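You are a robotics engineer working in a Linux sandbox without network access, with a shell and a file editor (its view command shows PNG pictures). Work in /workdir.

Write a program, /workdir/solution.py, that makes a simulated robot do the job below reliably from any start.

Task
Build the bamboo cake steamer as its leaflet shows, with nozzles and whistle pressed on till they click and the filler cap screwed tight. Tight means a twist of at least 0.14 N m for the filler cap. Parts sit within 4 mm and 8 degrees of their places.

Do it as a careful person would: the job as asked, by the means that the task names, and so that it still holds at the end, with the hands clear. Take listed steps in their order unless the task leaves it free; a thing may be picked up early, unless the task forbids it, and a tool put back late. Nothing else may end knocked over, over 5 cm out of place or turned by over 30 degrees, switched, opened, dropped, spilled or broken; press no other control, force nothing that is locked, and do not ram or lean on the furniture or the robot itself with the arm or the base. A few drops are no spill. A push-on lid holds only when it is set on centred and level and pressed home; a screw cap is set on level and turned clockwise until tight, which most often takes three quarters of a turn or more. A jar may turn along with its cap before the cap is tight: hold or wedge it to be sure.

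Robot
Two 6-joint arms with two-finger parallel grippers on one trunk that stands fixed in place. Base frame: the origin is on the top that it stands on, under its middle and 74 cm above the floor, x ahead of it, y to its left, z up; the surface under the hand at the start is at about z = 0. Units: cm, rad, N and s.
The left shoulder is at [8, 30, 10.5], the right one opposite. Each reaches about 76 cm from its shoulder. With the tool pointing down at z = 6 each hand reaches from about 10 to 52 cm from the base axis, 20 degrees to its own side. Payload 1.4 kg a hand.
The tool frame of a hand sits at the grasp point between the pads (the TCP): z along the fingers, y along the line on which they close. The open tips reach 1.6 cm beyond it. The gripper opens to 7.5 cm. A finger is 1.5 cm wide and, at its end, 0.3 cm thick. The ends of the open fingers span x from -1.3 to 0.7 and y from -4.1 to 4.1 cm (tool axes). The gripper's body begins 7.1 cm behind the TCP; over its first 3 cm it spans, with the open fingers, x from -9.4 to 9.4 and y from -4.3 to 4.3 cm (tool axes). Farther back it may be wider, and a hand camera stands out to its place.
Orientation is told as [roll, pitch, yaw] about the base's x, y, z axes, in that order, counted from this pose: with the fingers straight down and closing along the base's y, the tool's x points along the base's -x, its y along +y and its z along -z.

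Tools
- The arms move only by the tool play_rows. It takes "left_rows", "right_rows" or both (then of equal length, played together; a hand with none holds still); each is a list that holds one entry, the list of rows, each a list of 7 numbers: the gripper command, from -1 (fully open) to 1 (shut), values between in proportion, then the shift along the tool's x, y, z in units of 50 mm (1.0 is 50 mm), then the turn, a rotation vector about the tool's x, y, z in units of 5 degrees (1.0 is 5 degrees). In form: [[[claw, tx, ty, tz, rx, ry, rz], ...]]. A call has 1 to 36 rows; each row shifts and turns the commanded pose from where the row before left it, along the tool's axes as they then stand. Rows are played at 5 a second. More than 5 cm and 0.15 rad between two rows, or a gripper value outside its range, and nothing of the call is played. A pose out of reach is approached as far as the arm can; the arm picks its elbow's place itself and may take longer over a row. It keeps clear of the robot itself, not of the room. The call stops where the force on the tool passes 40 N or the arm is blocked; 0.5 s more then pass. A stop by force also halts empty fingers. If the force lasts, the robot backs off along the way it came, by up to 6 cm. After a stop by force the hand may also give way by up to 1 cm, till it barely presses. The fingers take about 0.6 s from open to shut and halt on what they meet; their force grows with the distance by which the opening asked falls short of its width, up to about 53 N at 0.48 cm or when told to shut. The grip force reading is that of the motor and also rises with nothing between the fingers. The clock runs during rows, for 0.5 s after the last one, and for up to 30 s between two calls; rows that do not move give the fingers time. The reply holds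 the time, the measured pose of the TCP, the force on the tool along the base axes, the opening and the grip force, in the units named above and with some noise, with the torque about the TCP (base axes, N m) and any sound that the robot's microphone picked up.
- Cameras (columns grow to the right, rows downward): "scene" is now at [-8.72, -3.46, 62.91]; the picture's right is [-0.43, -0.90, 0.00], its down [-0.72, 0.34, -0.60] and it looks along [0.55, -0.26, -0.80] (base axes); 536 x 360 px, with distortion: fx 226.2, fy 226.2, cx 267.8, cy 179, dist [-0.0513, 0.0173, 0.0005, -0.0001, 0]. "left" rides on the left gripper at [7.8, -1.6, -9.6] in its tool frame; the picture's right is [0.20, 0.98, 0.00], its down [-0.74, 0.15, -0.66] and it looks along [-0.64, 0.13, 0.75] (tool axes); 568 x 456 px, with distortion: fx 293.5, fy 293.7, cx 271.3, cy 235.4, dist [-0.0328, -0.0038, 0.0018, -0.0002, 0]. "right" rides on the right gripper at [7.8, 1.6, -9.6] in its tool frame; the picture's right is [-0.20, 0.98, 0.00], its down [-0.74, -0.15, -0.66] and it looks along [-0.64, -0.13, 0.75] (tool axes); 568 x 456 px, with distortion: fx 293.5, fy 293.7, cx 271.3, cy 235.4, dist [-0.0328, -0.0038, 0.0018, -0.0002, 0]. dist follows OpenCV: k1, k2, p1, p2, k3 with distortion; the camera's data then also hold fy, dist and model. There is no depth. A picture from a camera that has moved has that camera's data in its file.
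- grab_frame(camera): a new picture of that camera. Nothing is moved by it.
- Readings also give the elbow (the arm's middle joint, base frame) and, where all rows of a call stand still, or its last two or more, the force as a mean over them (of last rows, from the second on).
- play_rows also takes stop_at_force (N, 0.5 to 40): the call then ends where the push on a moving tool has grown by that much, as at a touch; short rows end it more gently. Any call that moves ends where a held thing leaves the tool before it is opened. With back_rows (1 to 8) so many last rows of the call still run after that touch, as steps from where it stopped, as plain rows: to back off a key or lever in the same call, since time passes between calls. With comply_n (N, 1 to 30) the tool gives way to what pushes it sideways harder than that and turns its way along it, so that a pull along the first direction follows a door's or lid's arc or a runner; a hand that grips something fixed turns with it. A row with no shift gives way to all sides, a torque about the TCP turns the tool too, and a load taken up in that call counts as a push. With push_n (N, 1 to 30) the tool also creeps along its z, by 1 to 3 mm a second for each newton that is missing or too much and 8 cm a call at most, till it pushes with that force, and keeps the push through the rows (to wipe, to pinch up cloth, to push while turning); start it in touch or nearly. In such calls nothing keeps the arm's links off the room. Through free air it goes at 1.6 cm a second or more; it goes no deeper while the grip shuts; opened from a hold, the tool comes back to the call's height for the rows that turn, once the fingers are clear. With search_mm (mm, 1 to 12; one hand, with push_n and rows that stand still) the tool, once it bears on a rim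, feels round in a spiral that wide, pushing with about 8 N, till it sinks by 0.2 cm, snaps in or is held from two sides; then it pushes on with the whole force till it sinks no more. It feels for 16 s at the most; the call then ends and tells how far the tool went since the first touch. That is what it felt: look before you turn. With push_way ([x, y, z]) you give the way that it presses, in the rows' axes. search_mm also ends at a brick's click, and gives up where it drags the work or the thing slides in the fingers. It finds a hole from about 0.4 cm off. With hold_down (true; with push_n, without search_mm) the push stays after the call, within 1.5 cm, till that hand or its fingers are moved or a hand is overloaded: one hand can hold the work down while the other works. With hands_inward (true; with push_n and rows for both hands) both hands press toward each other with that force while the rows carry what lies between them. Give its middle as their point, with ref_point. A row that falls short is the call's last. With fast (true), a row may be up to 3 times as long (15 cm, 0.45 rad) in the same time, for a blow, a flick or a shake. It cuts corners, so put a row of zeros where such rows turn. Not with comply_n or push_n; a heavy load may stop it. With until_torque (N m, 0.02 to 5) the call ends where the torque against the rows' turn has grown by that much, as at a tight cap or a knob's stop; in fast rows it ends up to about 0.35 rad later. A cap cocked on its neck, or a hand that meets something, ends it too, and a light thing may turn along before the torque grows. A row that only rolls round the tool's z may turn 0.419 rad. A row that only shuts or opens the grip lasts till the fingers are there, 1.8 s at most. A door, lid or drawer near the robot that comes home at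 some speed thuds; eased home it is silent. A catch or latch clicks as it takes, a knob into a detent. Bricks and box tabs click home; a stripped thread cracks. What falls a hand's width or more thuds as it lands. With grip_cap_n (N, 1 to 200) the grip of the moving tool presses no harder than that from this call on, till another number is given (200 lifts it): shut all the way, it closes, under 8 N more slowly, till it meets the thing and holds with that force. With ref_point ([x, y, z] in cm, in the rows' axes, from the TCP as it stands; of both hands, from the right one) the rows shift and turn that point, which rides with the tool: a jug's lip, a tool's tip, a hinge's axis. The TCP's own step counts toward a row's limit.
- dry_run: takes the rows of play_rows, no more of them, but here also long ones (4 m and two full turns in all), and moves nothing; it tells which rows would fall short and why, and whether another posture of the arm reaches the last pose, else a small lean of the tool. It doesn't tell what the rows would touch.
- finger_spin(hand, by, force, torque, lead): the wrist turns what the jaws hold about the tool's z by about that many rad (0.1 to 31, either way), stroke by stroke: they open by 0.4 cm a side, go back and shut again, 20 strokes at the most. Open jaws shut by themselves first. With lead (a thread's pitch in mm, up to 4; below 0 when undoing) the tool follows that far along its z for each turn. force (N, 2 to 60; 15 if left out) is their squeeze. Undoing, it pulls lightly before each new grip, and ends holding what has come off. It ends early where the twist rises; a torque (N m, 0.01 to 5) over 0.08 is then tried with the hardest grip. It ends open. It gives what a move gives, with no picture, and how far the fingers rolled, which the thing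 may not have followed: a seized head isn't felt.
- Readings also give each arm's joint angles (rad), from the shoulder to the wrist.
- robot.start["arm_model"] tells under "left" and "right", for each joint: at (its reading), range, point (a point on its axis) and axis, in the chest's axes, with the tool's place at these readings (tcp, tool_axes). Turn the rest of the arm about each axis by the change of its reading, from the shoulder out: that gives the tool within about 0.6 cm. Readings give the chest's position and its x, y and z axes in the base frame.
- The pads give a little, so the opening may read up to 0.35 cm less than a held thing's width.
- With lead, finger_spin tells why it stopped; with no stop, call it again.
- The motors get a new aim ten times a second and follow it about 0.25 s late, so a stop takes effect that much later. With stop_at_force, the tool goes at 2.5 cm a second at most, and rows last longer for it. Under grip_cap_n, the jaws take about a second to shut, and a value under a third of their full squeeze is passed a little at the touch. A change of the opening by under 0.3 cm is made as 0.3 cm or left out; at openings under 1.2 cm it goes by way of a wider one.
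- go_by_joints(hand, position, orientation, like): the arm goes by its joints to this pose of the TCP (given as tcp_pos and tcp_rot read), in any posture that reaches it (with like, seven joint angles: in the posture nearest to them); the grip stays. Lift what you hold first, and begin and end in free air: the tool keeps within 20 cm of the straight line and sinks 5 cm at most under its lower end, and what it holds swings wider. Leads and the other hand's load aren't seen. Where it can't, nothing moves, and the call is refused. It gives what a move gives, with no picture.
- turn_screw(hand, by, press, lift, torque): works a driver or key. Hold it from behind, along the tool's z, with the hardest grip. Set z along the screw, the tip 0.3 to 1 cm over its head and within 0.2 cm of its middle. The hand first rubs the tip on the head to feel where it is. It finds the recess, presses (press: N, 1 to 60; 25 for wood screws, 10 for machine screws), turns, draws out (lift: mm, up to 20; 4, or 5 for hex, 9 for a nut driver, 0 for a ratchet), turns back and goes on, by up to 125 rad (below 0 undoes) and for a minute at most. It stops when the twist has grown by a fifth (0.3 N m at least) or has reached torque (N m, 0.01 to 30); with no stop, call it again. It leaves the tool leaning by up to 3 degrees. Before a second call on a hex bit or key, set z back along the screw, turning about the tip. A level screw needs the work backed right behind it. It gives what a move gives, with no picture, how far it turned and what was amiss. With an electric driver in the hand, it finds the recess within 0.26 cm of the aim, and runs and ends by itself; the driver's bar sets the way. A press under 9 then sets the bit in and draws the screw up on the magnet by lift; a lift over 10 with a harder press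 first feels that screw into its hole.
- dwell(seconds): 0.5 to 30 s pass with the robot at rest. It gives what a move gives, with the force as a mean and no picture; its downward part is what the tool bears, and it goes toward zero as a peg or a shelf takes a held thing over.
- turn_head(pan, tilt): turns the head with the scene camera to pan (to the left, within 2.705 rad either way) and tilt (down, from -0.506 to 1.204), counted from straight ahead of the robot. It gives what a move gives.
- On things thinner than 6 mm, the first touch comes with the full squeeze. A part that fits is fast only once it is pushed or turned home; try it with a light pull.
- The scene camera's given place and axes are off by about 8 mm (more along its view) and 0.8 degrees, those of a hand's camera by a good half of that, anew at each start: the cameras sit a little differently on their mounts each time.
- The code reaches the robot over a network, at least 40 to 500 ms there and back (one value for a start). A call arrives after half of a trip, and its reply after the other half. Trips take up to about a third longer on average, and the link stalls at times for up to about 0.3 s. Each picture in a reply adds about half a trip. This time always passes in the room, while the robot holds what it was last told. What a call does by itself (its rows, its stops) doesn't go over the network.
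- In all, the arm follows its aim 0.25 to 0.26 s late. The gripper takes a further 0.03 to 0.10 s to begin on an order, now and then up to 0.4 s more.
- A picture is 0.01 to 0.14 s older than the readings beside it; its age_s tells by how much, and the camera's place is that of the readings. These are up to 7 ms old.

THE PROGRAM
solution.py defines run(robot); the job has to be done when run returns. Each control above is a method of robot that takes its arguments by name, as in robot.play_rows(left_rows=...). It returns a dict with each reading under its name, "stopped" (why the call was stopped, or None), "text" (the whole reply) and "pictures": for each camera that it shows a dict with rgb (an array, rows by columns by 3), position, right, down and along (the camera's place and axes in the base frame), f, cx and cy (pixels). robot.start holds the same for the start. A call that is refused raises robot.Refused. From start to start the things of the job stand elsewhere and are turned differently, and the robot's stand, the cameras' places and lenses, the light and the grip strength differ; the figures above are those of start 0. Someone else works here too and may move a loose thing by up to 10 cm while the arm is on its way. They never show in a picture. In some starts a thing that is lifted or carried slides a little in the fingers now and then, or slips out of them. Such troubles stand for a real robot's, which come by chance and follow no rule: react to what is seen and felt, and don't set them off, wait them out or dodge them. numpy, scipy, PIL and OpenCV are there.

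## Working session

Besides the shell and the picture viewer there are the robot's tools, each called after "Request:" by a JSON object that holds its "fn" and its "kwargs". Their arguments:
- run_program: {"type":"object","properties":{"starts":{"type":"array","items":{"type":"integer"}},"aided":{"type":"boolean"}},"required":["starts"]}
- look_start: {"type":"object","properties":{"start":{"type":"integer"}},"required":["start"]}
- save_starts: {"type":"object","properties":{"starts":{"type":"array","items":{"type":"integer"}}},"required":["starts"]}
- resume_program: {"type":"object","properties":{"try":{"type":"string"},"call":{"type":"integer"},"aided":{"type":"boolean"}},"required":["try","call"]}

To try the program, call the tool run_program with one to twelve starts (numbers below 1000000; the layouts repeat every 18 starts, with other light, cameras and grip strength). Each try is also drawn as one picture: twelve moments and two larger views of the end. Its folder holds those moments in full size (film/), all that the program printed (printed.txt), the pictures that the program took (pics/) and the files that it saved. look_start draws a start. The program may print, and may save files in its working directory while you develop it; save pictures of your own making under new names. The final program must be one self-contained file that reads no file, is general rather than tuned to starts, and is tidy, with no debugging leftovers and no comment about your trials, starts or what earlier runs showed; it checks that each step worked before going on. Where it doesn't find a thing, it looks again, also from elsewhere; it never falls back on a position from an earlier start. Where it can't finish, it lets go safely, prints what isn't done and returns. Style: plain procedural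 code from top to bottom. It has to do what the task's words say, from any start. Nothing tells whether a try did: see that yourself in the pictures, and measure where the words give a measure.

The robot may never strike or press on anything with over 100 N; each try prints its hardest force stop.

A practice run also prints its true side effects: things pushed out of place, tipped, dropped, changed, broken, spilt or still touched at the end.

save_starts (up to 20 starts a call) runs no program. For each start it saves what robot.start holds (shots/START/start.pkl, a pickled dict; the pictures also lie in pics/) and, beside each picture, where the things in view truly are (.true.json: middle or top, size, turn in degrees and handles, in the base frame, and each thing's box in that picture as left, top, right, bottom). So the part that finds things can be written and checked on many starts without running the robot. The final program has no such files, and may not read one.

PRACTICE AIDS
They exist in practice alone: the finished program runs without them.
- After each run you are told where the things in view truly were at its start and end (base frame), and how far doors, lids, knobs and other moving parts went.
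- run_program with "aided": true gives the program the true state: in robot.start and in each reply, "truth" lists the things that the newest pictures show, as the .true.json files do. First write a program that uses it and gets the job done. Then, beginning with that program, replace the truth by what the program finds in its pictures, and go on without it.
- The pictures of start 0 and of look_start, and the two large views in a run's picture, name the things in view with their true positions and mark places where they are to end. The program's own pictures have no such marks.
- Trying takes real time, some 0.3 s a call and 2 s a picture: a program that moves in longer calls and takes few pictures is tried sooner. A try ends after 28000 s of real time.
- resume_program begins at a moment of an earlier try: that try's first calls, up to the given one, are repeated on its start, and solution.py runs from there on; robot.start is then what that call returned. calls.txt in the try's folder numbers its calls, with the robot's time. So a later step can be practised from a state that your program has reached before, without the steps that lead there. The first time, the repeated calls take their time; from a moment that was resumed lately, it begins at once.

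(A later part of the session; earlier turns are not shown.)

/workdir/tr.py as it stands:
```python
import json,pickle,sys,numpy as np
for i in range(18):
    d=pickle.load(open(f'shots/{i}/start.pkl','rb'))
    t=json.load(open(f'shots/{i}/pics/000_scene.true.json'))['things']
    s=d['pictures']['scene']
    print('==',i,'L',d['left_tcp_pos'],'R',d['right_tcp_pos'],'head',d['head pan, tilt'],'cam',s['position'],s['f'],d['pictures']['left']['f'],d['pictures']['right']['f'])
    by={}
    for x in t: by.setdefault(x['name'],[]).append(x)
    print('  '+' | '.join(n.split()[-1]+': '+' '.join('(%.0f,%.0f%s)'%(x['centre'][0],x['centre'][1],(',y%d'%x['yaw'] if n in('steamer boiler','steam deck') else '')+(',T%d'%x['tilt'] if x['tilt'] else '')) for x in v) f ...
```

View /workdir/v/a.png

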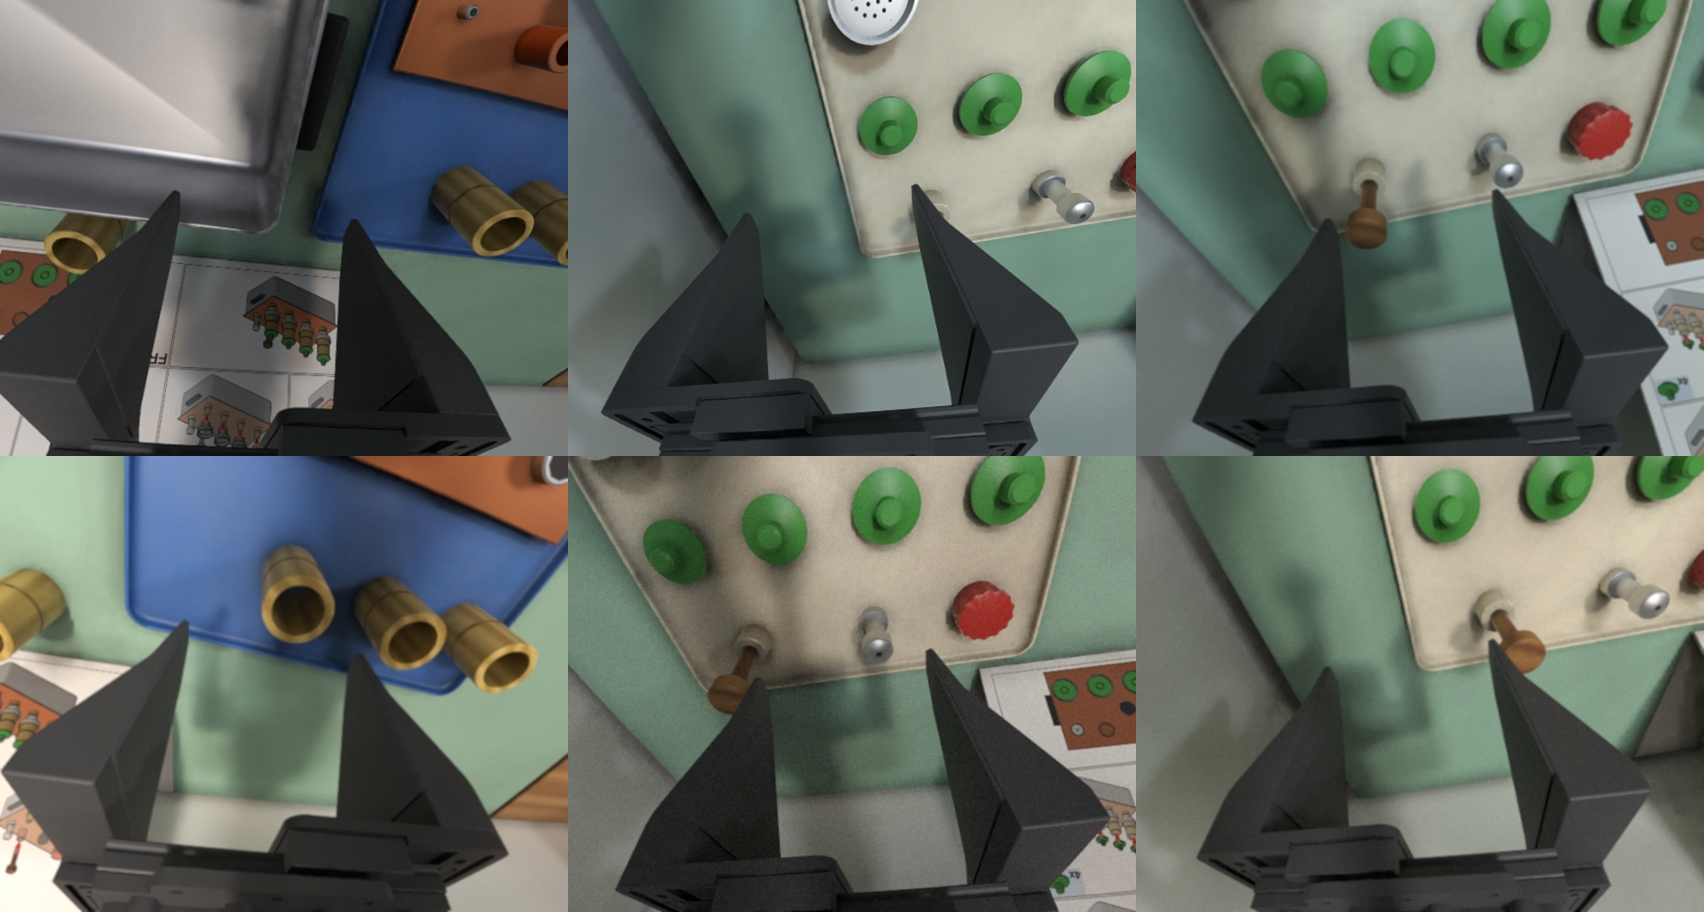

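```bash
cd /workdir; mkdir -p dev; cat > dev/base0.py <<'E'
import math, pickle, time
import numpy as np, cv2
from scipy.spatial.transform import Rotation as Rot
from scipy.optimize import least_squares
np.set_printoptions(precision=3, suppress=True, linewidth=200)
DOWN = np.diag([-1.0, 1.0, -1.0])
def rotv(v): return cv2.Rodrigues(np.asarray(v, float))[0]
def logr(R): return Rot.from_matrix(R).as_rotvec()
def tool_axes(yaw, tilt=0.0): return rotv([0,0,yaw]) @ rotv([0,-tilt,0]) @ DOWN
def read_pose(r, h): return np.array(r[h+'_tcp_pos'], float), Rot.from_euler('xyz', r[h+'_tcp_rot']).as_matrix() @ DOWN
J = [0,1,3,4,5,6]
def arm_of(start, h):
    m = start['arm_model'][h]; c = np.array([0,0,10.5])
    ax = np.array(m['axis'])[J]; ax /= np.linalg.norm(ax,axis=1)[:,None]
    return dict(at=np.array(m['at'])[J], rng=np.array(m['range'])[J], pt=np.array(m['point'])[J]+c, ax=ax, tcp=np.array(m['tcp'])+c, R=Rot.from_matrix(np.array(m['tool_axes']).T).as_matrix())
def fk(a, q, full=False):
    R=np.eye(3); t=np.zeros(3); P=[];A=[]
    for i in range(6):
        P.append(R@a['pt'][i]+t); A.append(R@a['ax'][i])
        S=rotv(a['ax'][i]*(q[i]-a['at'][i]))
        t=t+R@(a['pt'][i]-S@a['pt'][i]); R=R@S
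    if full: return R@a['tcp']+t, R@a['R'], np.array(P), np.array(A)
    return R@a['tcp']+t, R@a['R']
def ik(a,p,R,q=None):
    if q is None:
        az=math.atan2(p[1]-a['pt'][0][1],p[0]-a['pt'][0][0]); s=a['ax'][0][2]
        yaw=math.atan2(-R[0,1],R[1,1]); d=(az-yaw+np.pi)%(2*np.pi)-np.pi
        q=np.array([s*az,.5,1.3,1.2,1.57,s*d])
    for it in range(40):
        p0,R0,P,A=fk(a,q,True)
        e=np.r_[p-p0,20*logr(R@R0.T)]
        if np.linalg.norm(e)<0.01: break
        Jm=np.vstack([np.cross(A,p0-P).T,20*A.T])
        dq=Jm.T@np.linalg.solve(Jm@Jm.T+0.3*np.eye(6),e)
        q=q+dq*min(1,0.4/np.abs(dq).max())
    marg=np.minimum(q-a['rng'][:,0],a['rng'][:,1]-q).min()
    return q,(marg if np.linalg.norm(e)<0.05 else -1)
E
cat > dev/ws.py <<'E'
from base0 import *
s=pickle.load(open('/workdir/shots/3/start.pkl','rb'))
for h in('left','right'):
    a=arm_of(s,h); print(a)
for tilt in (0,5,10,15,20,25,30,40):
    out=[]
    for z in (1.5,6,10,12,15,18,21,24,27):
        ok=[r for r in range(8,75) if ik(a,np.array([6+r,-30,z]),tool_axes(0,np.radians(tilt)))[1]>0.02]
        out.append(f'z{z}:{ok[0]}-{ok[-1]}' if ok else f'z{z}:none')
    print(tilt,' '.join(out))
for yaw in (45,90,110):
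    out=[]
    for z in (1.5,6,10,12,15,18):
        ok=[r for r in range(8,75) if ik(a,np.array([6+r,-30,z]),tool_axes(np.radians(yaw),0))[1]>0.02]
        out.append(f'z{z}:{ok[0]}-{ok[-1]}' if ok else f'z{z}:none')
    print('yaw',yaw,' '.join(out))
E
cd dev; python3 ws.py
```

```text
{'at': array([0.005, 0.431, 1.31 , 1.396, 1.568, 0.006]), 'rng': array([[-2.583,  3.019],
       [-1.536,  2.059],
       [ 0.035,  3.054],
       [-1.536,  1.536],
       [ 0.035,  3.107],
       [-2.059,  2.059]]), 'pt': array([[ 6.  , 30.  ,  6.41],
       [ 8.  , 29.99, 10.5 ],
       [19.04, 29.94, 34.48],
       [44.2 , 29.82, 36.23],
       [48.18, 29.8 , 28.84],
       [44.24, 29.81, 25.3 ]]), 'ax': array([[ 0.   ,  0.   , -1.   ],
       [ 0.005,  1.   ,  0.   ],
       [ 0.005,  1.   ,  0.   ],
       [ 0.005,  1.   ,  0.   ],
       [ 1.   , -0.005,  0.003],
       [-0.003,  0.003,  1.   ]]), 'tcp': array([39.88, 29.77, 12.18]), 'R': array([[-1.   , -0.002,  0.003],
       [-0.002,  1.   , -0.003],
       [-0.003, -0.003, -1.   ]])}
{'at': array([0.003, 0.434, 1.269, 1.442, 1.569, 0.01 ]), 'rng': array([[-2.583,  3.019],
       [-1.536,  2.059],
       [ 0.035,  3.054],
       [-1.536,  1.536],
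       [ 0.035,  3.107],
       [-2.059,  2.059]]), 'pt': array([[  6.  , -30.  ,   6.41],
       [  8.  , -29.99,  10.5 ],
       [ 19.11, -29.95,  34.45],
       [ 44.19, -29.86,  37.15],
       [ 48.11, -29.85,  29.74],
       [ 44.14, -29.86,  26.22]]), 'ax': array([[ 0.   ,  0.   ,  1.   ],
       [-0.003,  1.   ,  0.   ],
       [-0.003,  1.   ,  0.   ],
       [-0.003,  1.   ,  0.   ],
       [-1.   , -0.003,  0.004],
       [-0.004,  0.002, -1.   ]]), 'tcp': array([ 39.69, -29.81,  13.14]), 'R': array([[-1.   ,  0.006, -0.004],
       [ 0.006,  1.   ,  0.002],
       [ 0.004,  0.002, -1.   ]])}
0 z1.5:8-46 z6:8-44 z10:8-40 z12:8-38 z15:12-33 z18:none z21:none z24:none z27:none
5 z1.5:8-49 z6:8-46 z10:8-44 z12:8-42 z15:10-38 z18:16-32 z21:none z24:none z27:none
10 z1.5:8-51 z6:8-49 z10:8-47 z12:8-45 z15:9-42 z18:13-38 z21:22-29 z24:none z27:none
15 z1.5:8-53 z6:8-51 z10:8-49 z12:8-48 z15:8-46 z18:11-42 z21:16-37 z24:none z27:none
20 z1.5:8-55 z6:8-53 z10:8-52 z12:8-51 z15:8-49 z18:10-46 z21:13-42 z24:19-37 z27:none
25 z1.5:8-57 z6:8-56 z10:8-54 z12:8-53 z15:8-51 z18:9-49 z21:11-46 z24:15-42 z27:22-35
30 z1.5:8-59 z6:8-58 z10:8-56 z12:8-55 z15:8-53 z18:8-51 z21:10-49 z24:13-46 z27:17-42
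40 z1.5:11-64 z6:8-63 z10:8-61 z12:8-60 z15:8-58 z18:8-57 z21:8-54 z24:9-52 z27:11-49
yaw 45 z1.5:8-47 z6:8-45 z10:8-42 z12:8-39 z15:13-34 z18:none
yaw 90 z1.5:8-50 z6:8-48 z10:8-45 z12:10-42 z15:15-37 z18:none
yaw 110 z1.5:8-52 z6:8-49 z10:9-46 z12:12-44 z15:17-39 z18:none
```

```bash
cd /workdir; cat > dev/e1.py <<'E'
LOG=[]
def rec(tag,r):
    d={k:v for k,v in r.items() if k!='pictures'}; d['tag']=tag; d['pictures']=r.get('pictures'); LOG.append(d); return r
def rows_to(p0,R0,p1,R1,claw,step=2.5,astep=0.1):
    w=logr(R0.T@R1); n=max(1,int(np.ceil(max(np.linalg.norm(p1-p0)/step,np.linalg.norm(w)/astep))))
    rows=[];R=R0
    for i in range(n):
        rows.append([claw,*(R.T@(p1-p0)/n/5),*(np.degrees(w)/n/5)]); R=R@rotv(w/n)
    return [[float(x) for x in r] for r in rows]
def run(robot):
    r=rec('start',robot.start); S={'r':r}
    def go(h,p,yaw,tilt,claw=-1):
        p0,R0=read_pose(S['r'],h); R1=tool_axes(np.radians(yaw),np.radians(tilt)); p=np.array(p,float)
        r=rec('go',robot.play_rows(**{h+'_rows':[rows_to(p0,R0,p,R1,claw)]})); S['r']=r
        p2,R2=read_pose(r,h); print(h,p,yaw,tilt,'err',p2-p,np.degrees(logr(R2@R1.T)),r[h+'_force'],r['stopped'],list(r['pictures']),r['clock'])
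    def shot(h):
        r=rec('shot',robot.grab_frame(camera=h)); return r
    go('left',[30,28,22],-10,25); print(S['r']['text']); r=shot('left'); print(r['text'], r.keys())
    go('left',[40,22,24],-15,35); shot('left')
    go('left',[46,18,30],-10,50); shot('left')
    go('left',[46,6,30],-10,50); shot('left')
    go('left',[46,6,21],-10,45); shot('left')
    go('left',[46,18,21],-10,45); shot('left')
    go('left',[30,40,20],20,20); shot('left')
    go('left',[28,46,15],20,0); shot('left')
    go('left',[24,52,9],20,10); shot('left')
    go('left',[28,52,8],20,10); shot('left')
    go('left',[28,38,8],0,10); shot('left')
    go('left',[38,44,11],0,25); shot('left')
    for k in range(4):
        r=rec('zero',robot.play_rows(left_rows=[[[-1,0,0,0,0,0,0]]*2])); print('zero',r['left_tcp_pos'],r['left_tcp_rot'],r['left_force'])
    for ax in (1,2,3):
      for sg in (1,1,1,1,1,-1,-1,-1,-1,-1):
        row=[-1,0,0,0,0,0,0]; row[ax]=0.03*sg
        r=rec('small',robot.play_rows(left_rows=[[row]])); print('small',ax,sg,r['left_tcp_pos'],r['left_tcp_rot'],r['left_force'])
    S['r']=r
    go('right',[44,-20,12],10,30); shot('right')
    go('right',[44,-12,9],20,30); shot('right')
    go('right',[32,-20,9],10,25); shot('right')
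    go('right',[24,-27,7],10,25); shot('right')
    go('right',[26,-27,10],10,50); shot('right')
    print(S['r'].get('truth'))
    pickle.dump(LOG,open('log.pkl','wb'))
E
cat dev/base0.py dev/e1.py > solution.py
```

```text
(no output)
```

Request:
{"fn": "run_program", "kwargs": {"starts": [3], "aided": true}}

```text
start 3: the program ran to its end; ended at 55 s after 68 calls; force stops 0; side effects: none; picture: runs/003_start3/film.png
truly, at the start (base frame, cm): steamer boiler middle [31.7, 12.3, 4.0], turned 92.0 degrees; steam deck middle [24.5, 44.4, 2.6], turned -94.0 degrees; sieve cup middle [32.3, -9.2, 2.0], turned -90.0 degrees; bamboo tube middle [40.3, 54.1, 3.5], turned -94.0 degrees; tube stopper middle [40.3, -9.2, 2.0], turned -90.0 degrees; sieve cup middle [32.3, -16.4, 2.0], turned -90.0 degrees; bamboo tube middle [39.7, 46.9, 3.5], turned -94.0 degrees; tube stopper middle [40.3, -16.4, 2.0], turned -90.0 degrees; sieve cup middle [32.3, -23.6, 2.0], turned -90.0 degrees; bamboo tube middle [39.2, 39.7, 3.5], turned -94.0 degrees; tube stopper middle [40.3, -23.6, 2.0], turned -90.0 degrees; sieve cup middle [32.3, -30.8, 2.0], turned -90.0 degrees; bamboo tube middle [45.1, 10.2, 3.1], turned -165.0 degrees; tube stopper middle [40.3, -30.8, 2.0], turned -90.0 degrees; push rod middle [48.1, -28.0, 4.5], turned -90.0 degrees; steam nozzle middle [18.9, -6.1, 1.6], turned 72.0 degrees
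truly, at the end (base frame, cm): steamer boiler middle [31.7, 12.3, 4.0], turned 92.0 degrees; steam deck middle [24.5, 44.4, 2.6], turned -94.0 degrees; sieve cup middle [32.3, -9.2, 2.0], turned -90.0 degrees; bamboo tube middle [40.3, 54.1, 3.5], turned -94.0 degrees; tube stopper middle [40.3, -9.2, 2.0], turned -90.0 degrees; sieve cup middle [32.3, -16.4, 2.0], turned -90.0 degrees; bamboo tube middle [39.7, 46.9, 3.5], turned -94.0 degrees; tube stopper middle [40.3, -16.4, 2.0], turned -90.0 degrees; sieve cup middle [32.3, -23.6, 2.0], turned -90.0 degrees; bamboo tube middle [39.2, 39.7, 3.5], turned -94.0 degrees; tube stopper middle [40.3, -23.6, 2.0], turned -90.0 degrees; sieve cup middle [32.3, -30.8, 2.0], turned -90.0 degrees; bamboo tube middle [45.1, 10.2, 3.1], turned -165.0 degrees; tube stopper middle [40.3, -30.8, 2.0], turned -90.0 degrees; push rod middle [48.1, -28.0, 4.5], turned -90.0 degrees; steam nozzle middle [18.9, -6.1, 1.6], turned 72.0 degrees
 [ 44. -12.   9.] 20 30 err [-0.12 -0.09 -0.05] [-0.112 -0.126  0.025] [0.0, 0.9, 0.5] None [] 50.4
right [ 32. -20.   9.] 10 25 err [ 0.16  0.06 -0.19] [ 0.017 -0.094 -0.088] [1.2, 0.9, -0.6] None [] 52.3
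right [ 24. -27.   7.] 10 25 err [1.36 0.95 0.47] [ 0.208 -0.294 -0.416] [0.8, 2.5, 1.6] None [] 54.0
right [ 26. -27.  10.] 10 50 err [-0.57  1.   -2.43] [-3.668 23.825 -0.219] [3.8, 0.0, 6.0] None [] 54.9
[{'name': 'steamer boiler', 'centre': [31.7, 12.3, 4.0], 'size': [27.8, 15.0, 8.0], 'yaw': 92.0, 'tilt': 0, 'foot_top_z': [0.0, 8.0]}, {'name': 'steam deck', 'centre': [24.5, 44.4, 2.6], 'size': [25.4, 15.4, 4.3], 'yaw': -94.0, 'tilt': 0, 'foot_top_z': [0.4, 4.7]}, {'name': 'sieve cup', 'centre': [32.3, -9.2, 2.0], 'size': [4.8, 4.6, 3.1], 'yaw': -90.0, 'tilt': 0, 'foot_top_z': [0.4, 3.5]}, {'name': 'bamboo tube', 'centre': [40.3, 54.1, 3.5], 'size': [3.9, 3.7, 6.2], 'yaw': -94.0, 'tilt': 0, 'foot_top_z': [0.4, 6.6]}, {'name': 'tube stopper', 'centre': [40.3, -9.2, 2.0], 'size': [4.2, 4.1, 3.1], 'yaw': -90.0, 'tilt': 0, 'foot_top_z': [0.4, 3.5]}, {'name': 'sieve cup', 'centre': [32.3, -16.4, 2.0], 'size': [4.8, 4.6, 3.1], 'yaw': -90.0, 'tilt': 0, 'foot_top_z': [0.4, 3.5]}, {'name': 'bamboo tube', 'centre': [39.7, 46.9, 3.5], 'size': [3.9, 3.7, 6.2], 'yaw': -94.0, 'tilt': 0, 'foot_top_z': [0.4, 6.6]}, {'name': 'tube stopper', 'centre': [40.3, -16.4, 2.0], 'size': [4.2, 4.1, 3.1], 'yaw': -90.0, 'tilt': 0, 'foot_top_z': [0.4, 3.5]}, {'name': 'sieve cup', 'centre': [32.3, -23.6, 2.0], 'size': [4.8, 4.6, 3.1], 'yaw': -90.0, 'tilt': 0, 'foot_top_z': [0.4, 3.5]}, {'name': 'bamboo tube', 'centre': [39.2, 39.7, 3.5], 'size': [3.9, 3.7, 6.2], 'yaw': -94.0, 'tilt': 0, 'foot_top_z': [0.4, 6.6]}, {'name': 'tube stopper', 'centre': [40.3, -23.6, 2.0], 'size': [4.2, 4.1, 3.1], 'yaw': -90.0, 'tilt': 0, 'foot_top_z': [0.4, 3.5]}, {'name': 'sieve cup', 'centre': [32.3, -30.8, 2.0], 'size': [4.8, 4.6, 3.1], 'yaw': -90.0, 'tilt': 0, 'foot_top_z': [0.4, 3.5]}, {'name': 'bamboo tube', 'centre':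 [45.1, 10.2, 3.1], 'size': [3.9, 3.7, 6.2], 'yaw': -165.0, 'tilt': 0, 'foot_top_z': [0.0, 6.2]}, {'name': 'tube stopper', 'centre': [40.3, -30.8, 2.0], 'size': [4.2, 4.1, 3.1], 'yaw': -90.0, 'tilt': 0, 'foot_top_z': [0.4, 3.5]}, {'name': 'push rod', 'centre': [48.1, -28.0, 4.5], 'size': [2.7, 2.6, 8.2], 'yaw': -90.0, 'tilt': 0, 'foot_top_z': [0.4, 8.6]}, {'name': 'steam nozzle', 'centre': [18.9, -6.1, 1.6], 'size': [2.4, 2.4, 3.2], 'yaw': 72.0, 'tilt': 0, 'foot_top_z': [0.0, 3.2]}]
```

```bash
cd /workdir; ls runs/003_start3 runs/003_start3/pics | head -80 | tr '\n' ' '; cut -c1-260 runs/003_start3/printed.txt; tail -5 runs/003_start3/calls.txt | cut -c1-300
```

```text
runs/003_start3: calls.txt film film.png log.pkl pics printed.txt solution.py  runs/003_start3/pics: 000_left.json 000_left.png 000_right.json 000_right.png 000_scene.json 000_scene.png 002_left.json 002_left.png 004_left.json 004_left.png 006_left.json 006_left.png 009_left.json 009_left.png 011_left.json 011_left.png 013_left.json 013_left.png 016_left.json 016_left.png 018_left.json 018_left.png 020_left.json 020_left.png 022_left.json 022_left.png 025_left.json 025_left.png 027_left.json 027_left.png 068_right.json 068_right.png 070_right.json 070_right.png 073_right.json 073_right.png 075_right.json 075_right.png 077_right.json 077_right.png left [30. 28. 22.] -10 25 err [ 0.16 -0.1  -0.11] [0.238 0.152 0.299] [0.5, -0.6, 0.8] None [] 1.8
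clock: 1.8
left_tcp_pos: [30.16, 27.9, 21.89]
left_tcp_rot: [0.004, -0.433, -0.171]
left_force: [0.5, -0.6, 0.8]
left_moment: [-0.01, 0.02, -0.03]
left_opening: 7.5
left_grip_force: 0.1
left_joint angles: [0.079, -0.274, 0.0, 1.693, 1.292, 1.536, -0.086]
left_elbow: [0.91, 30.41, 35.92]
right_tcp_pos: [39.67, -29.81, 13.13]
right_tcp_rot: [0.001, 0.005, -0.005]
right_force: [0.6, -0.5, 0.4]
right_moment: [-0.03, 0.02, 0.0]
right_opening: 7.5
right_grip_force: 0.1
right_joint angles: [0.003, 0.435, 0.0, 1.269, 1.442, 1.569, 0.01]
right_elbow: [19.12, -29.9, 34.5]
left joints allow a turn about the tool's z of: [2.094, -2.269]
chest position: [-0.01, -0.01, 10.5]
chest axes: [[1.0, 0.0, 0.0], [0.0, 1.0, 0.0], [0.0, 0.0, 1.0]]
head pan, tilt: [0.284, 1.004]
taken dict_keys(['stopped', 'text', 'taken', 'truth', 'pictures'])
left [40. 22. 24.] -15 35 err [-0.23  0.08  0.03] [-0.123 -0.094 -0.364] [-1.2, 1.1, -1.4] None [] 3.4
left [46. 18. 30.] -10 50 err [ 0.04 -0.06 -0.04] [-0.109  0.232 -0.202] [-0.6, 0.4, -0.6] None [] 4.9
left [46.  6. 30.] -10 50 err [ 0.07 -0.09  0.08] [ 0.251 -0.472  0.198] [-2.1, 1.3, -1.7] None [] 6.6
left [46.  6. 21.] -10 45 err [-0.02  0.05 -0.04] [ 0.154  0.17  -0.077] [0.2, -1.1, 0.3] None [] 8.1
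left [46. 18. 21.] -10 45 err [-0.06  0.04  0.03] [-0.107  0.333  0.155] [1.2, 0.0, 1.4] None [] 9.7
left [30. 40. 20.] 20 20 err [ 0.06  0.12 -0.12] [-0.277 -0.34  -0.256] [-0.6, 1.3, -0.7] None [] 12.7
left [28. 46. 15.] 20 0 err [-0.06 -0.12 -0.05] [-0.068 -0.147  0.283] [-0.2, 0.0, -0.1] None [] 14.1
left [24. 52.  9.] 20 10 err [-0.1   0.04 -0.02] [0.31  0.634 0.198] [1.0, 0.8, 0.4] None [] 15.6
left [28. 52.  8.] 20 10 err [0.03 0.02 0.08] [-0.251 -0.302 -0.351] [-1.0, -0.8, -0.8] None [] 16.7
left [28. 38.  8.] 0 10 err [ 0.12  0.   -0.03] [-0.226 -0.084 -0.097] [1.0, -0.7, 0.4] None [] 18.5
left [38. 44. 11.] 0 25 err [-0.24 -0.01  0.15] [0.155 0.191 0.473] [0.3, 0.2, 1.0] None [] 20.2
zero [37.76, 43.99, 11.14] [0.004, -0.433, 0.005] [0.1, 0.6, -0.7]
zero [37.77, 43.99, 11.14] [0.004, -0.433, 0.005] [0.3, -0.8, 0.2]
zero [37.77, 43.99, 11.14] [0.004, -0.433, 0.005] [-0.8, -0.3, 0.2]
zero [37.77, 44.0, 11.14] [0.004, -0.433, 0.005] [0.2, 0.0, 0.3]
small 1 1 [37.69, 44.02, 11.01] [0.003, -0.433, 0.007] [1.5, -0.8, 0.7]
small 1 1 [37.52, 43.96, 10.97] [0.003, -0.431, 0.008] [0.1, 1.4, 0.3]
small 1 1 [37.44, 43.88, 10.88] [0.003, -0.431, 0.007] [1.0, 0.4, 1.2]
small 1 1 [37.29, 43.94, 10.74] [0.003, -0.431, 0.008] [1.7, 0.1, 0.2]
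small 1 1 [37.19, 43.98, 10.71] [0.003, -0.431, 0.008] [0.8, 0.5, 1.4]
small 1 -1 [37.33, 43.97, 10.8] [0.005, -0.433, 0.006] [-1.5, 0.1, 0.4]
small 1 -1 [37.53, 44.0, 10.89] [0.007, -0.436, 0.003] [-1.1, 0.0, -0.1]
small 1 -1 [37.71, 44.0, 10.91] [0.007, -0.436, 0.003] [-0.1, -0.8, -0.5]
small 1 -1 [37.82, 44.01, 11.05] [0.007, -0.438, 0.002] [-1.1, 0.5, 0.0]
small 1 -1 [37.97, 43.99, 11.05] [0.007, -0.438, 0.002] [-0.3, -0.1, 0.0]
small 2 1 [37.96, 44.14, 11.07] [0.007, -0.438, 0.005] [-0.4, -0.1, 0.3]
small 2 1 [37.97, 44.3, 11.11] [0.007, -0.436, 0.007] [-0.8, -0.5, -1.0]
small 2 1 [37.94, 44.39, 11.11] [0.007, -0.436, 0.007] [0.3, -0.1, -0.2]
small 2 1 [37.9, 44.52, 11.03] [0.006, -0.434, 0.007] [-0.2, -0.5, 0.5]
small 2 1 [37.95, 44.69, 11.04] [0.007, -0.437, 0.007] [-0.5, -1.2, -1.2]
small 2 -1 [37.93, 44.63, 11.04] [0.007, -0.435, 0.005] [-0.3, -0.2, 0.7]
small 2 -1 [38.01, 44.49, 11.09] [0.005, -0.435, 0.004] [0.6, 0.0, 0.3]
small 2 -1 [37.93, 44.28, 11.07] [0.003, -0.435, 0.002] [0.6, 1.0, -0.3]
small 2 -1 [37.96, 44.1, 11.03] [0.002, -0.433, 0.003] [0.5, 0.9, 0.1]
small 2 -1 [37.96, 43.9, 10.98] [0.0, -0.433, 0.003] [0.0, 0.6, 0.3]
small 3 1 [38.02, 43.91, 10.96] [0.0, -0.435, 0.003] [-0.4, -0.2, 0.3]
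small 3 1 [38.02, 43.95, 10.87] [0.002, -0.435, 0.003] [1.2, -0.2, 1.3]
small 3 1 [38.06, 44.0, 10.72] [0.002, -0.437, 0.004] [0.5, 0.9, 0.5]
small 3 1 [38.13, 43.96, 10.58] [0.002, -0.437, 0.004] [-0.2, 0.0, 0.8]
small 3 1 [38.2, 43.98, 10.44] [0.002, -0.437, 0.002] [0.3, 0.5, 0.3]
small 3 -1 [38.23, 43.94, 10.49] [0.002, -0.437, 0.002] [0.2, 0.1, -0.5]
small 3 -1 [38.2, 43.98, 10.62] [0.002, -0.438, 0.004] [0.9, 0.3, 0.8]
small 3 -1 [38.14, 43.93, 10.71] [0.002, -0.437, 0.004] [0.1, 0.0, -0.6]
small 3 -1 [38.07, 43.99, 10.85] [0.002, -0.437, 0.005] [0.0, -0.7, -0.1]
small 3 -1 [37.97, 43.98, 11.03] [0.0, -0.437, 0.005] [-0.5, -0.6, -0.9]
right [ 44. -20.  12.] 10 30 err [0.08 0.14 0.15] [ 0.053 -0.014  0.17 ] [1.2, 0.8, 0.3] None [] 49.0
right [ 44. -12.   9.] 20 30 err [-0.12 -0.09 -0.05] [-0.112 -0.126  0.025] [0.0, 0.9, 0.5] None [] 50.4
right [ 32. -20.   9.] 10 25 err [ 0.16  0.06 -0.19] [ 0.017 -0.094 -0.088] [1.2, 0.9, -0.6] None [] 52.3
right [ 24. -27.   7.] 10 25 err [1.36 0.95 0.47] [ 0.208 -0.294 -0.416] [0.8, 2.5, 1.6] None [] 54.0
right [ 26. -27.  10.] 10 50 err [-0.57  1.   -2.43] [-3.668 23.825 -0.219] [3.8, 0.0, 6.0] None [] 54.9
[{'name': 'steamer boiler', 'centre': [31.7, 12.3, 4.0], 'size': [27.8, 15.0, 8.0], 'yaw': 92.0, 'tilt': 0, 'foot_top_z': [0.0, 8.0]}, {'name': 'steam deck', 'centre': [24.5, 44.4, 2.6], 'size': [25.4, 15.4, 4.3], 'yaw': -94.0, 'tilt': 0, 'foot_top_z': [0.4, 4
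64 52.4 s grab_frame
65 54.0 s play_rows
66 54.1 s grab_frame
67 54.9 s play_rows
68 55.0 s grab_frame
```

View /workdir/runs/003_start3/film.png

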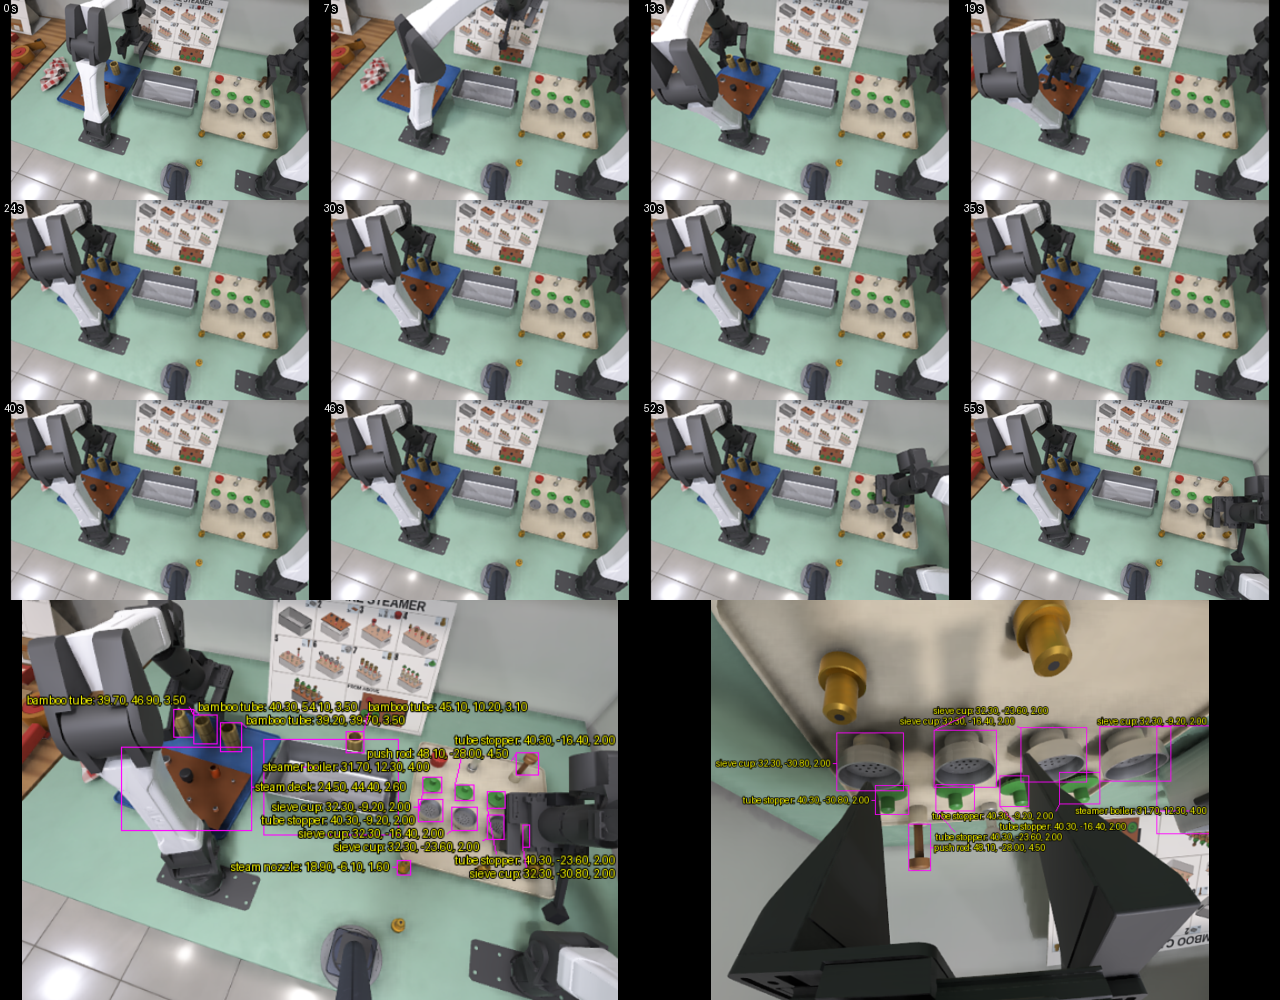

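```bash
cd /workdir; cat > dev/mont.py <<'E'
import sys,cv2,numpy as np,glob
# usage: mont.py out cols scale files...
out,cols,sc=sys.argv[1],int(sys.argv[2]),float(sys.argv[3]); ims=[]
for f in sys.argv[4:]:
    im=cv2.imread(f)
    if '_left' in f or '_right' in f: im=im[::-1,::-1].copy()
    im=cv2.resize(im,None,fx=sc,fy=sc,interpolation=cv2.INTER_AREA if sc<1 else cv2.INTER_CUBIC)
    cv2.putText(im,f.split('/')[-1][:-4],(4,14),0,0.5,(0,255,255),1); ims.append(im)
H=max(i.shape[0] for i in ims);W=max(i.shape[1] for i in ims)
ims=[np.pad(i,((0,H-i.shape[0]),(0,W-i.shape[1]),(0,0))) for i in ims]
while len(ims)%cols: ims.append(np.zeros_like(ims[0]))
cv2.imwrite(out,np.vstack([np.hstack(ims[i:i+cols]) for i in range(0,len(ims),cols)]))
E
P=runs/003_start3/pics; python3 dev/mont.py v/a.png 2 1.4 $P/00[469]_left.png $P/011_left.png;  python3 dev/mont.py v/b.png 3 1 $P/018_left.png $P/02[0257]_left.png $P/068_right.png $P/07[035]_right.png; python3 -c "
import pickle
L=pickle.load(open('runs/003_start3/log.pkl','rb'))
print(L[-2]['text'][:400]); print(L[-4]['text'][:400]); print([k for k in L[-2]])"
```

```text
clock: 54.9
left_tcp_pos: [37.98, 43.99, 11.06]
left_tcp_rot: [0.002, -0.437, 0.005]
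left_force: [-0.3, 0.9, -0.1]
left_moment: [-0.01, -0.01, -0.05]
left_opening: 7.5
left_grip_force: 0.0
left_joint angles: [-0.449, 0.08, 0.0, 1.812, 0.852, 1.389, -0.407]
left_elbow: [9.7, 31.8, 36.81]
right_tcp_pos: [25.43, -26.0, 7.57]
right_tcp_rot: [0.009, -0.452, 0.165]
right_force: [3.8, 0.0, 6.0]
right_mom
clock: 54.0
left_tcp_pos: [37.98, 43.99, 11.05]
left_tcp_rot: [0.002, -0.437, 0.005]
left_force: [-0.1, 1.5, -0.3]
left_moment: [0.01, 0.0, -0.01]
left_opening: 7.5
left_grip_force: 0.1
left_joint angles: [-0.449, 0.08, 0.0, 1.812, 0.852, 1.389, -0.407]
left_elbow: [9.7, 31.8, 36.81]
right_tcp_pos: [25.36, -26.05, 7.47]
right_tcp_rot: [0.003, -0.442, 0.166]
right_force: [0.8, 2.5, 1.6]
right_momen
['stopped', 'text', 'clock', 'left_tcp_pos', 'left_tcp_rot', 'left_force', 'left_moment', 'left_opening', 'left_grip_force', 'left_joint angles', 'left_elbow', 'right_tcp_pos', 'right_tcp_rot', 'right_force', 'right_moment', 'right_opening', 'right_grip_force', 'right_joint angles', 'right_elbow', 'right hand out of reach, approached as far as the arm can', "right joints allow a turn about the tool's z of", 'chest position', 'chest axes', 'head pan, tilt', 'truth', 'tag', 'pictures']
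```

View /workdir/v/a.png

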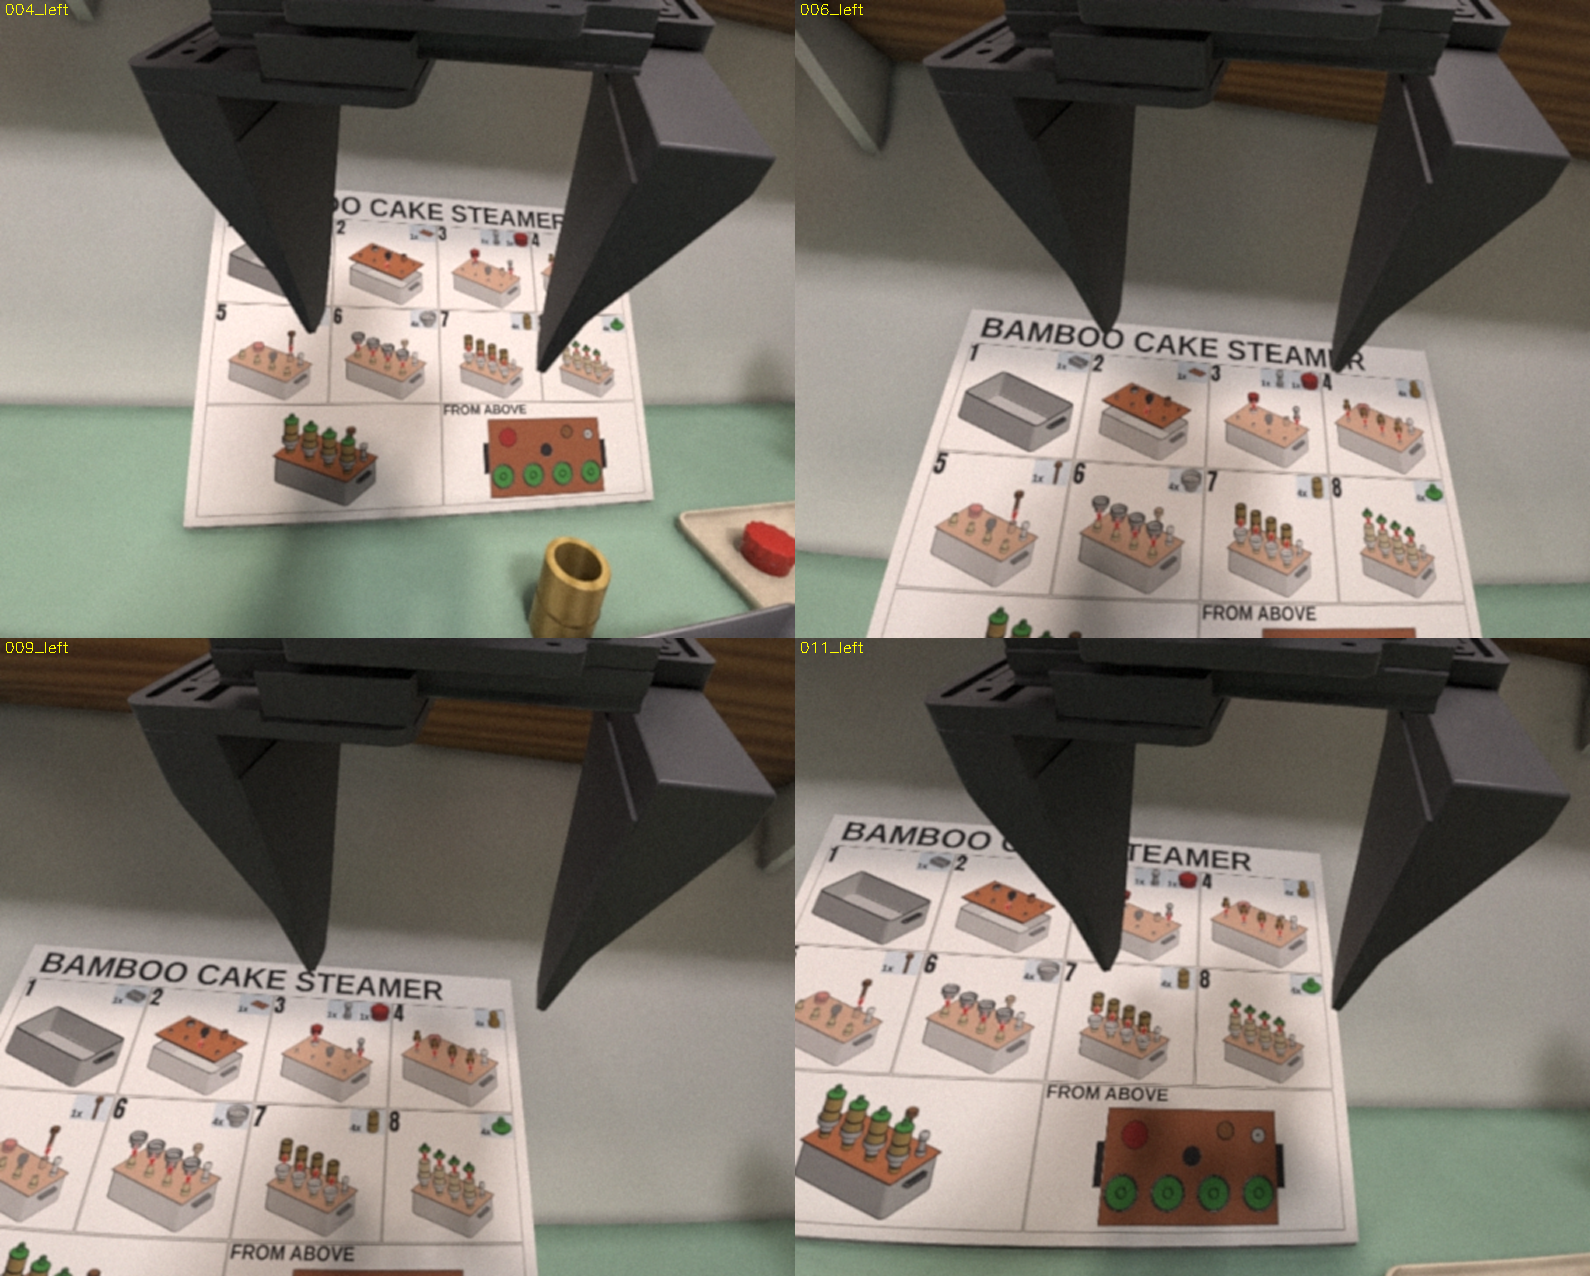

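View /workdir/v/b.png

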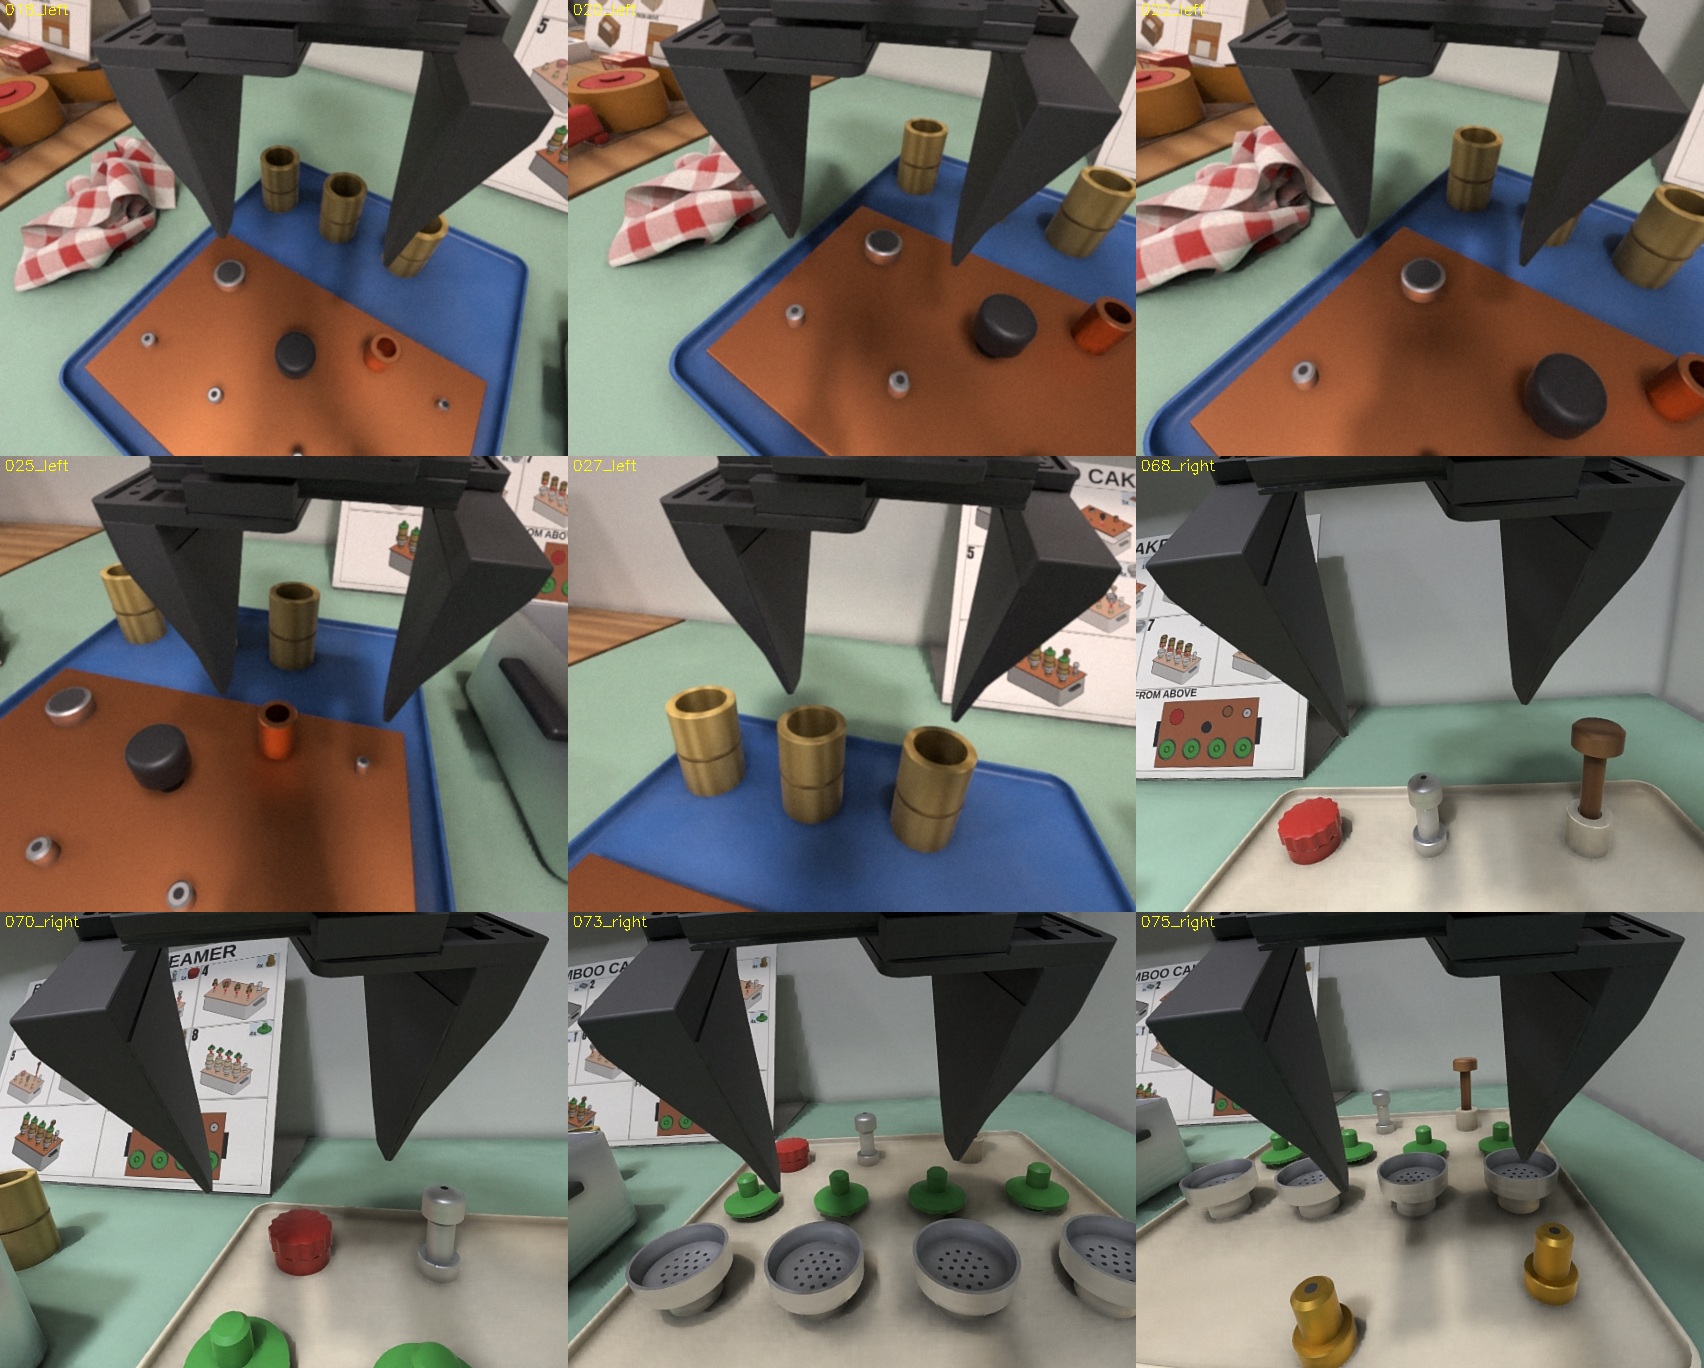

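```bash
cd /workdir
python3 - <<'E'
import cv2,numpy as np
P='/workdir/runs/003_start3/pics/'
def c(f,x,y,w=100,h=130):
    im=cv2.imread(P+f+'.png')[::-1,::-1]; im=np.pad(im,((100,100),(100,100),(0,0)))
    return cv2.resize(im[y+100-h//2:y+100+h//2,x+100-w//2:x+100+w//2],(400,520),interpolation=cv2.INTER_CUBIC)
a=[c('070_right',300,330),c('070_right',442,320),c('068_right',458,330,120,156),c('073_right',465,280)]
b=[c('075_right',385,270),c('075_right',415,355),c('025_left',160,305),c('025_left',70,250)]
cv2.imwrite('/workdir/v/a.png',np.vstack([np.hstack(a),np.hstack(b)]))
E
```

```text
(no output)
```

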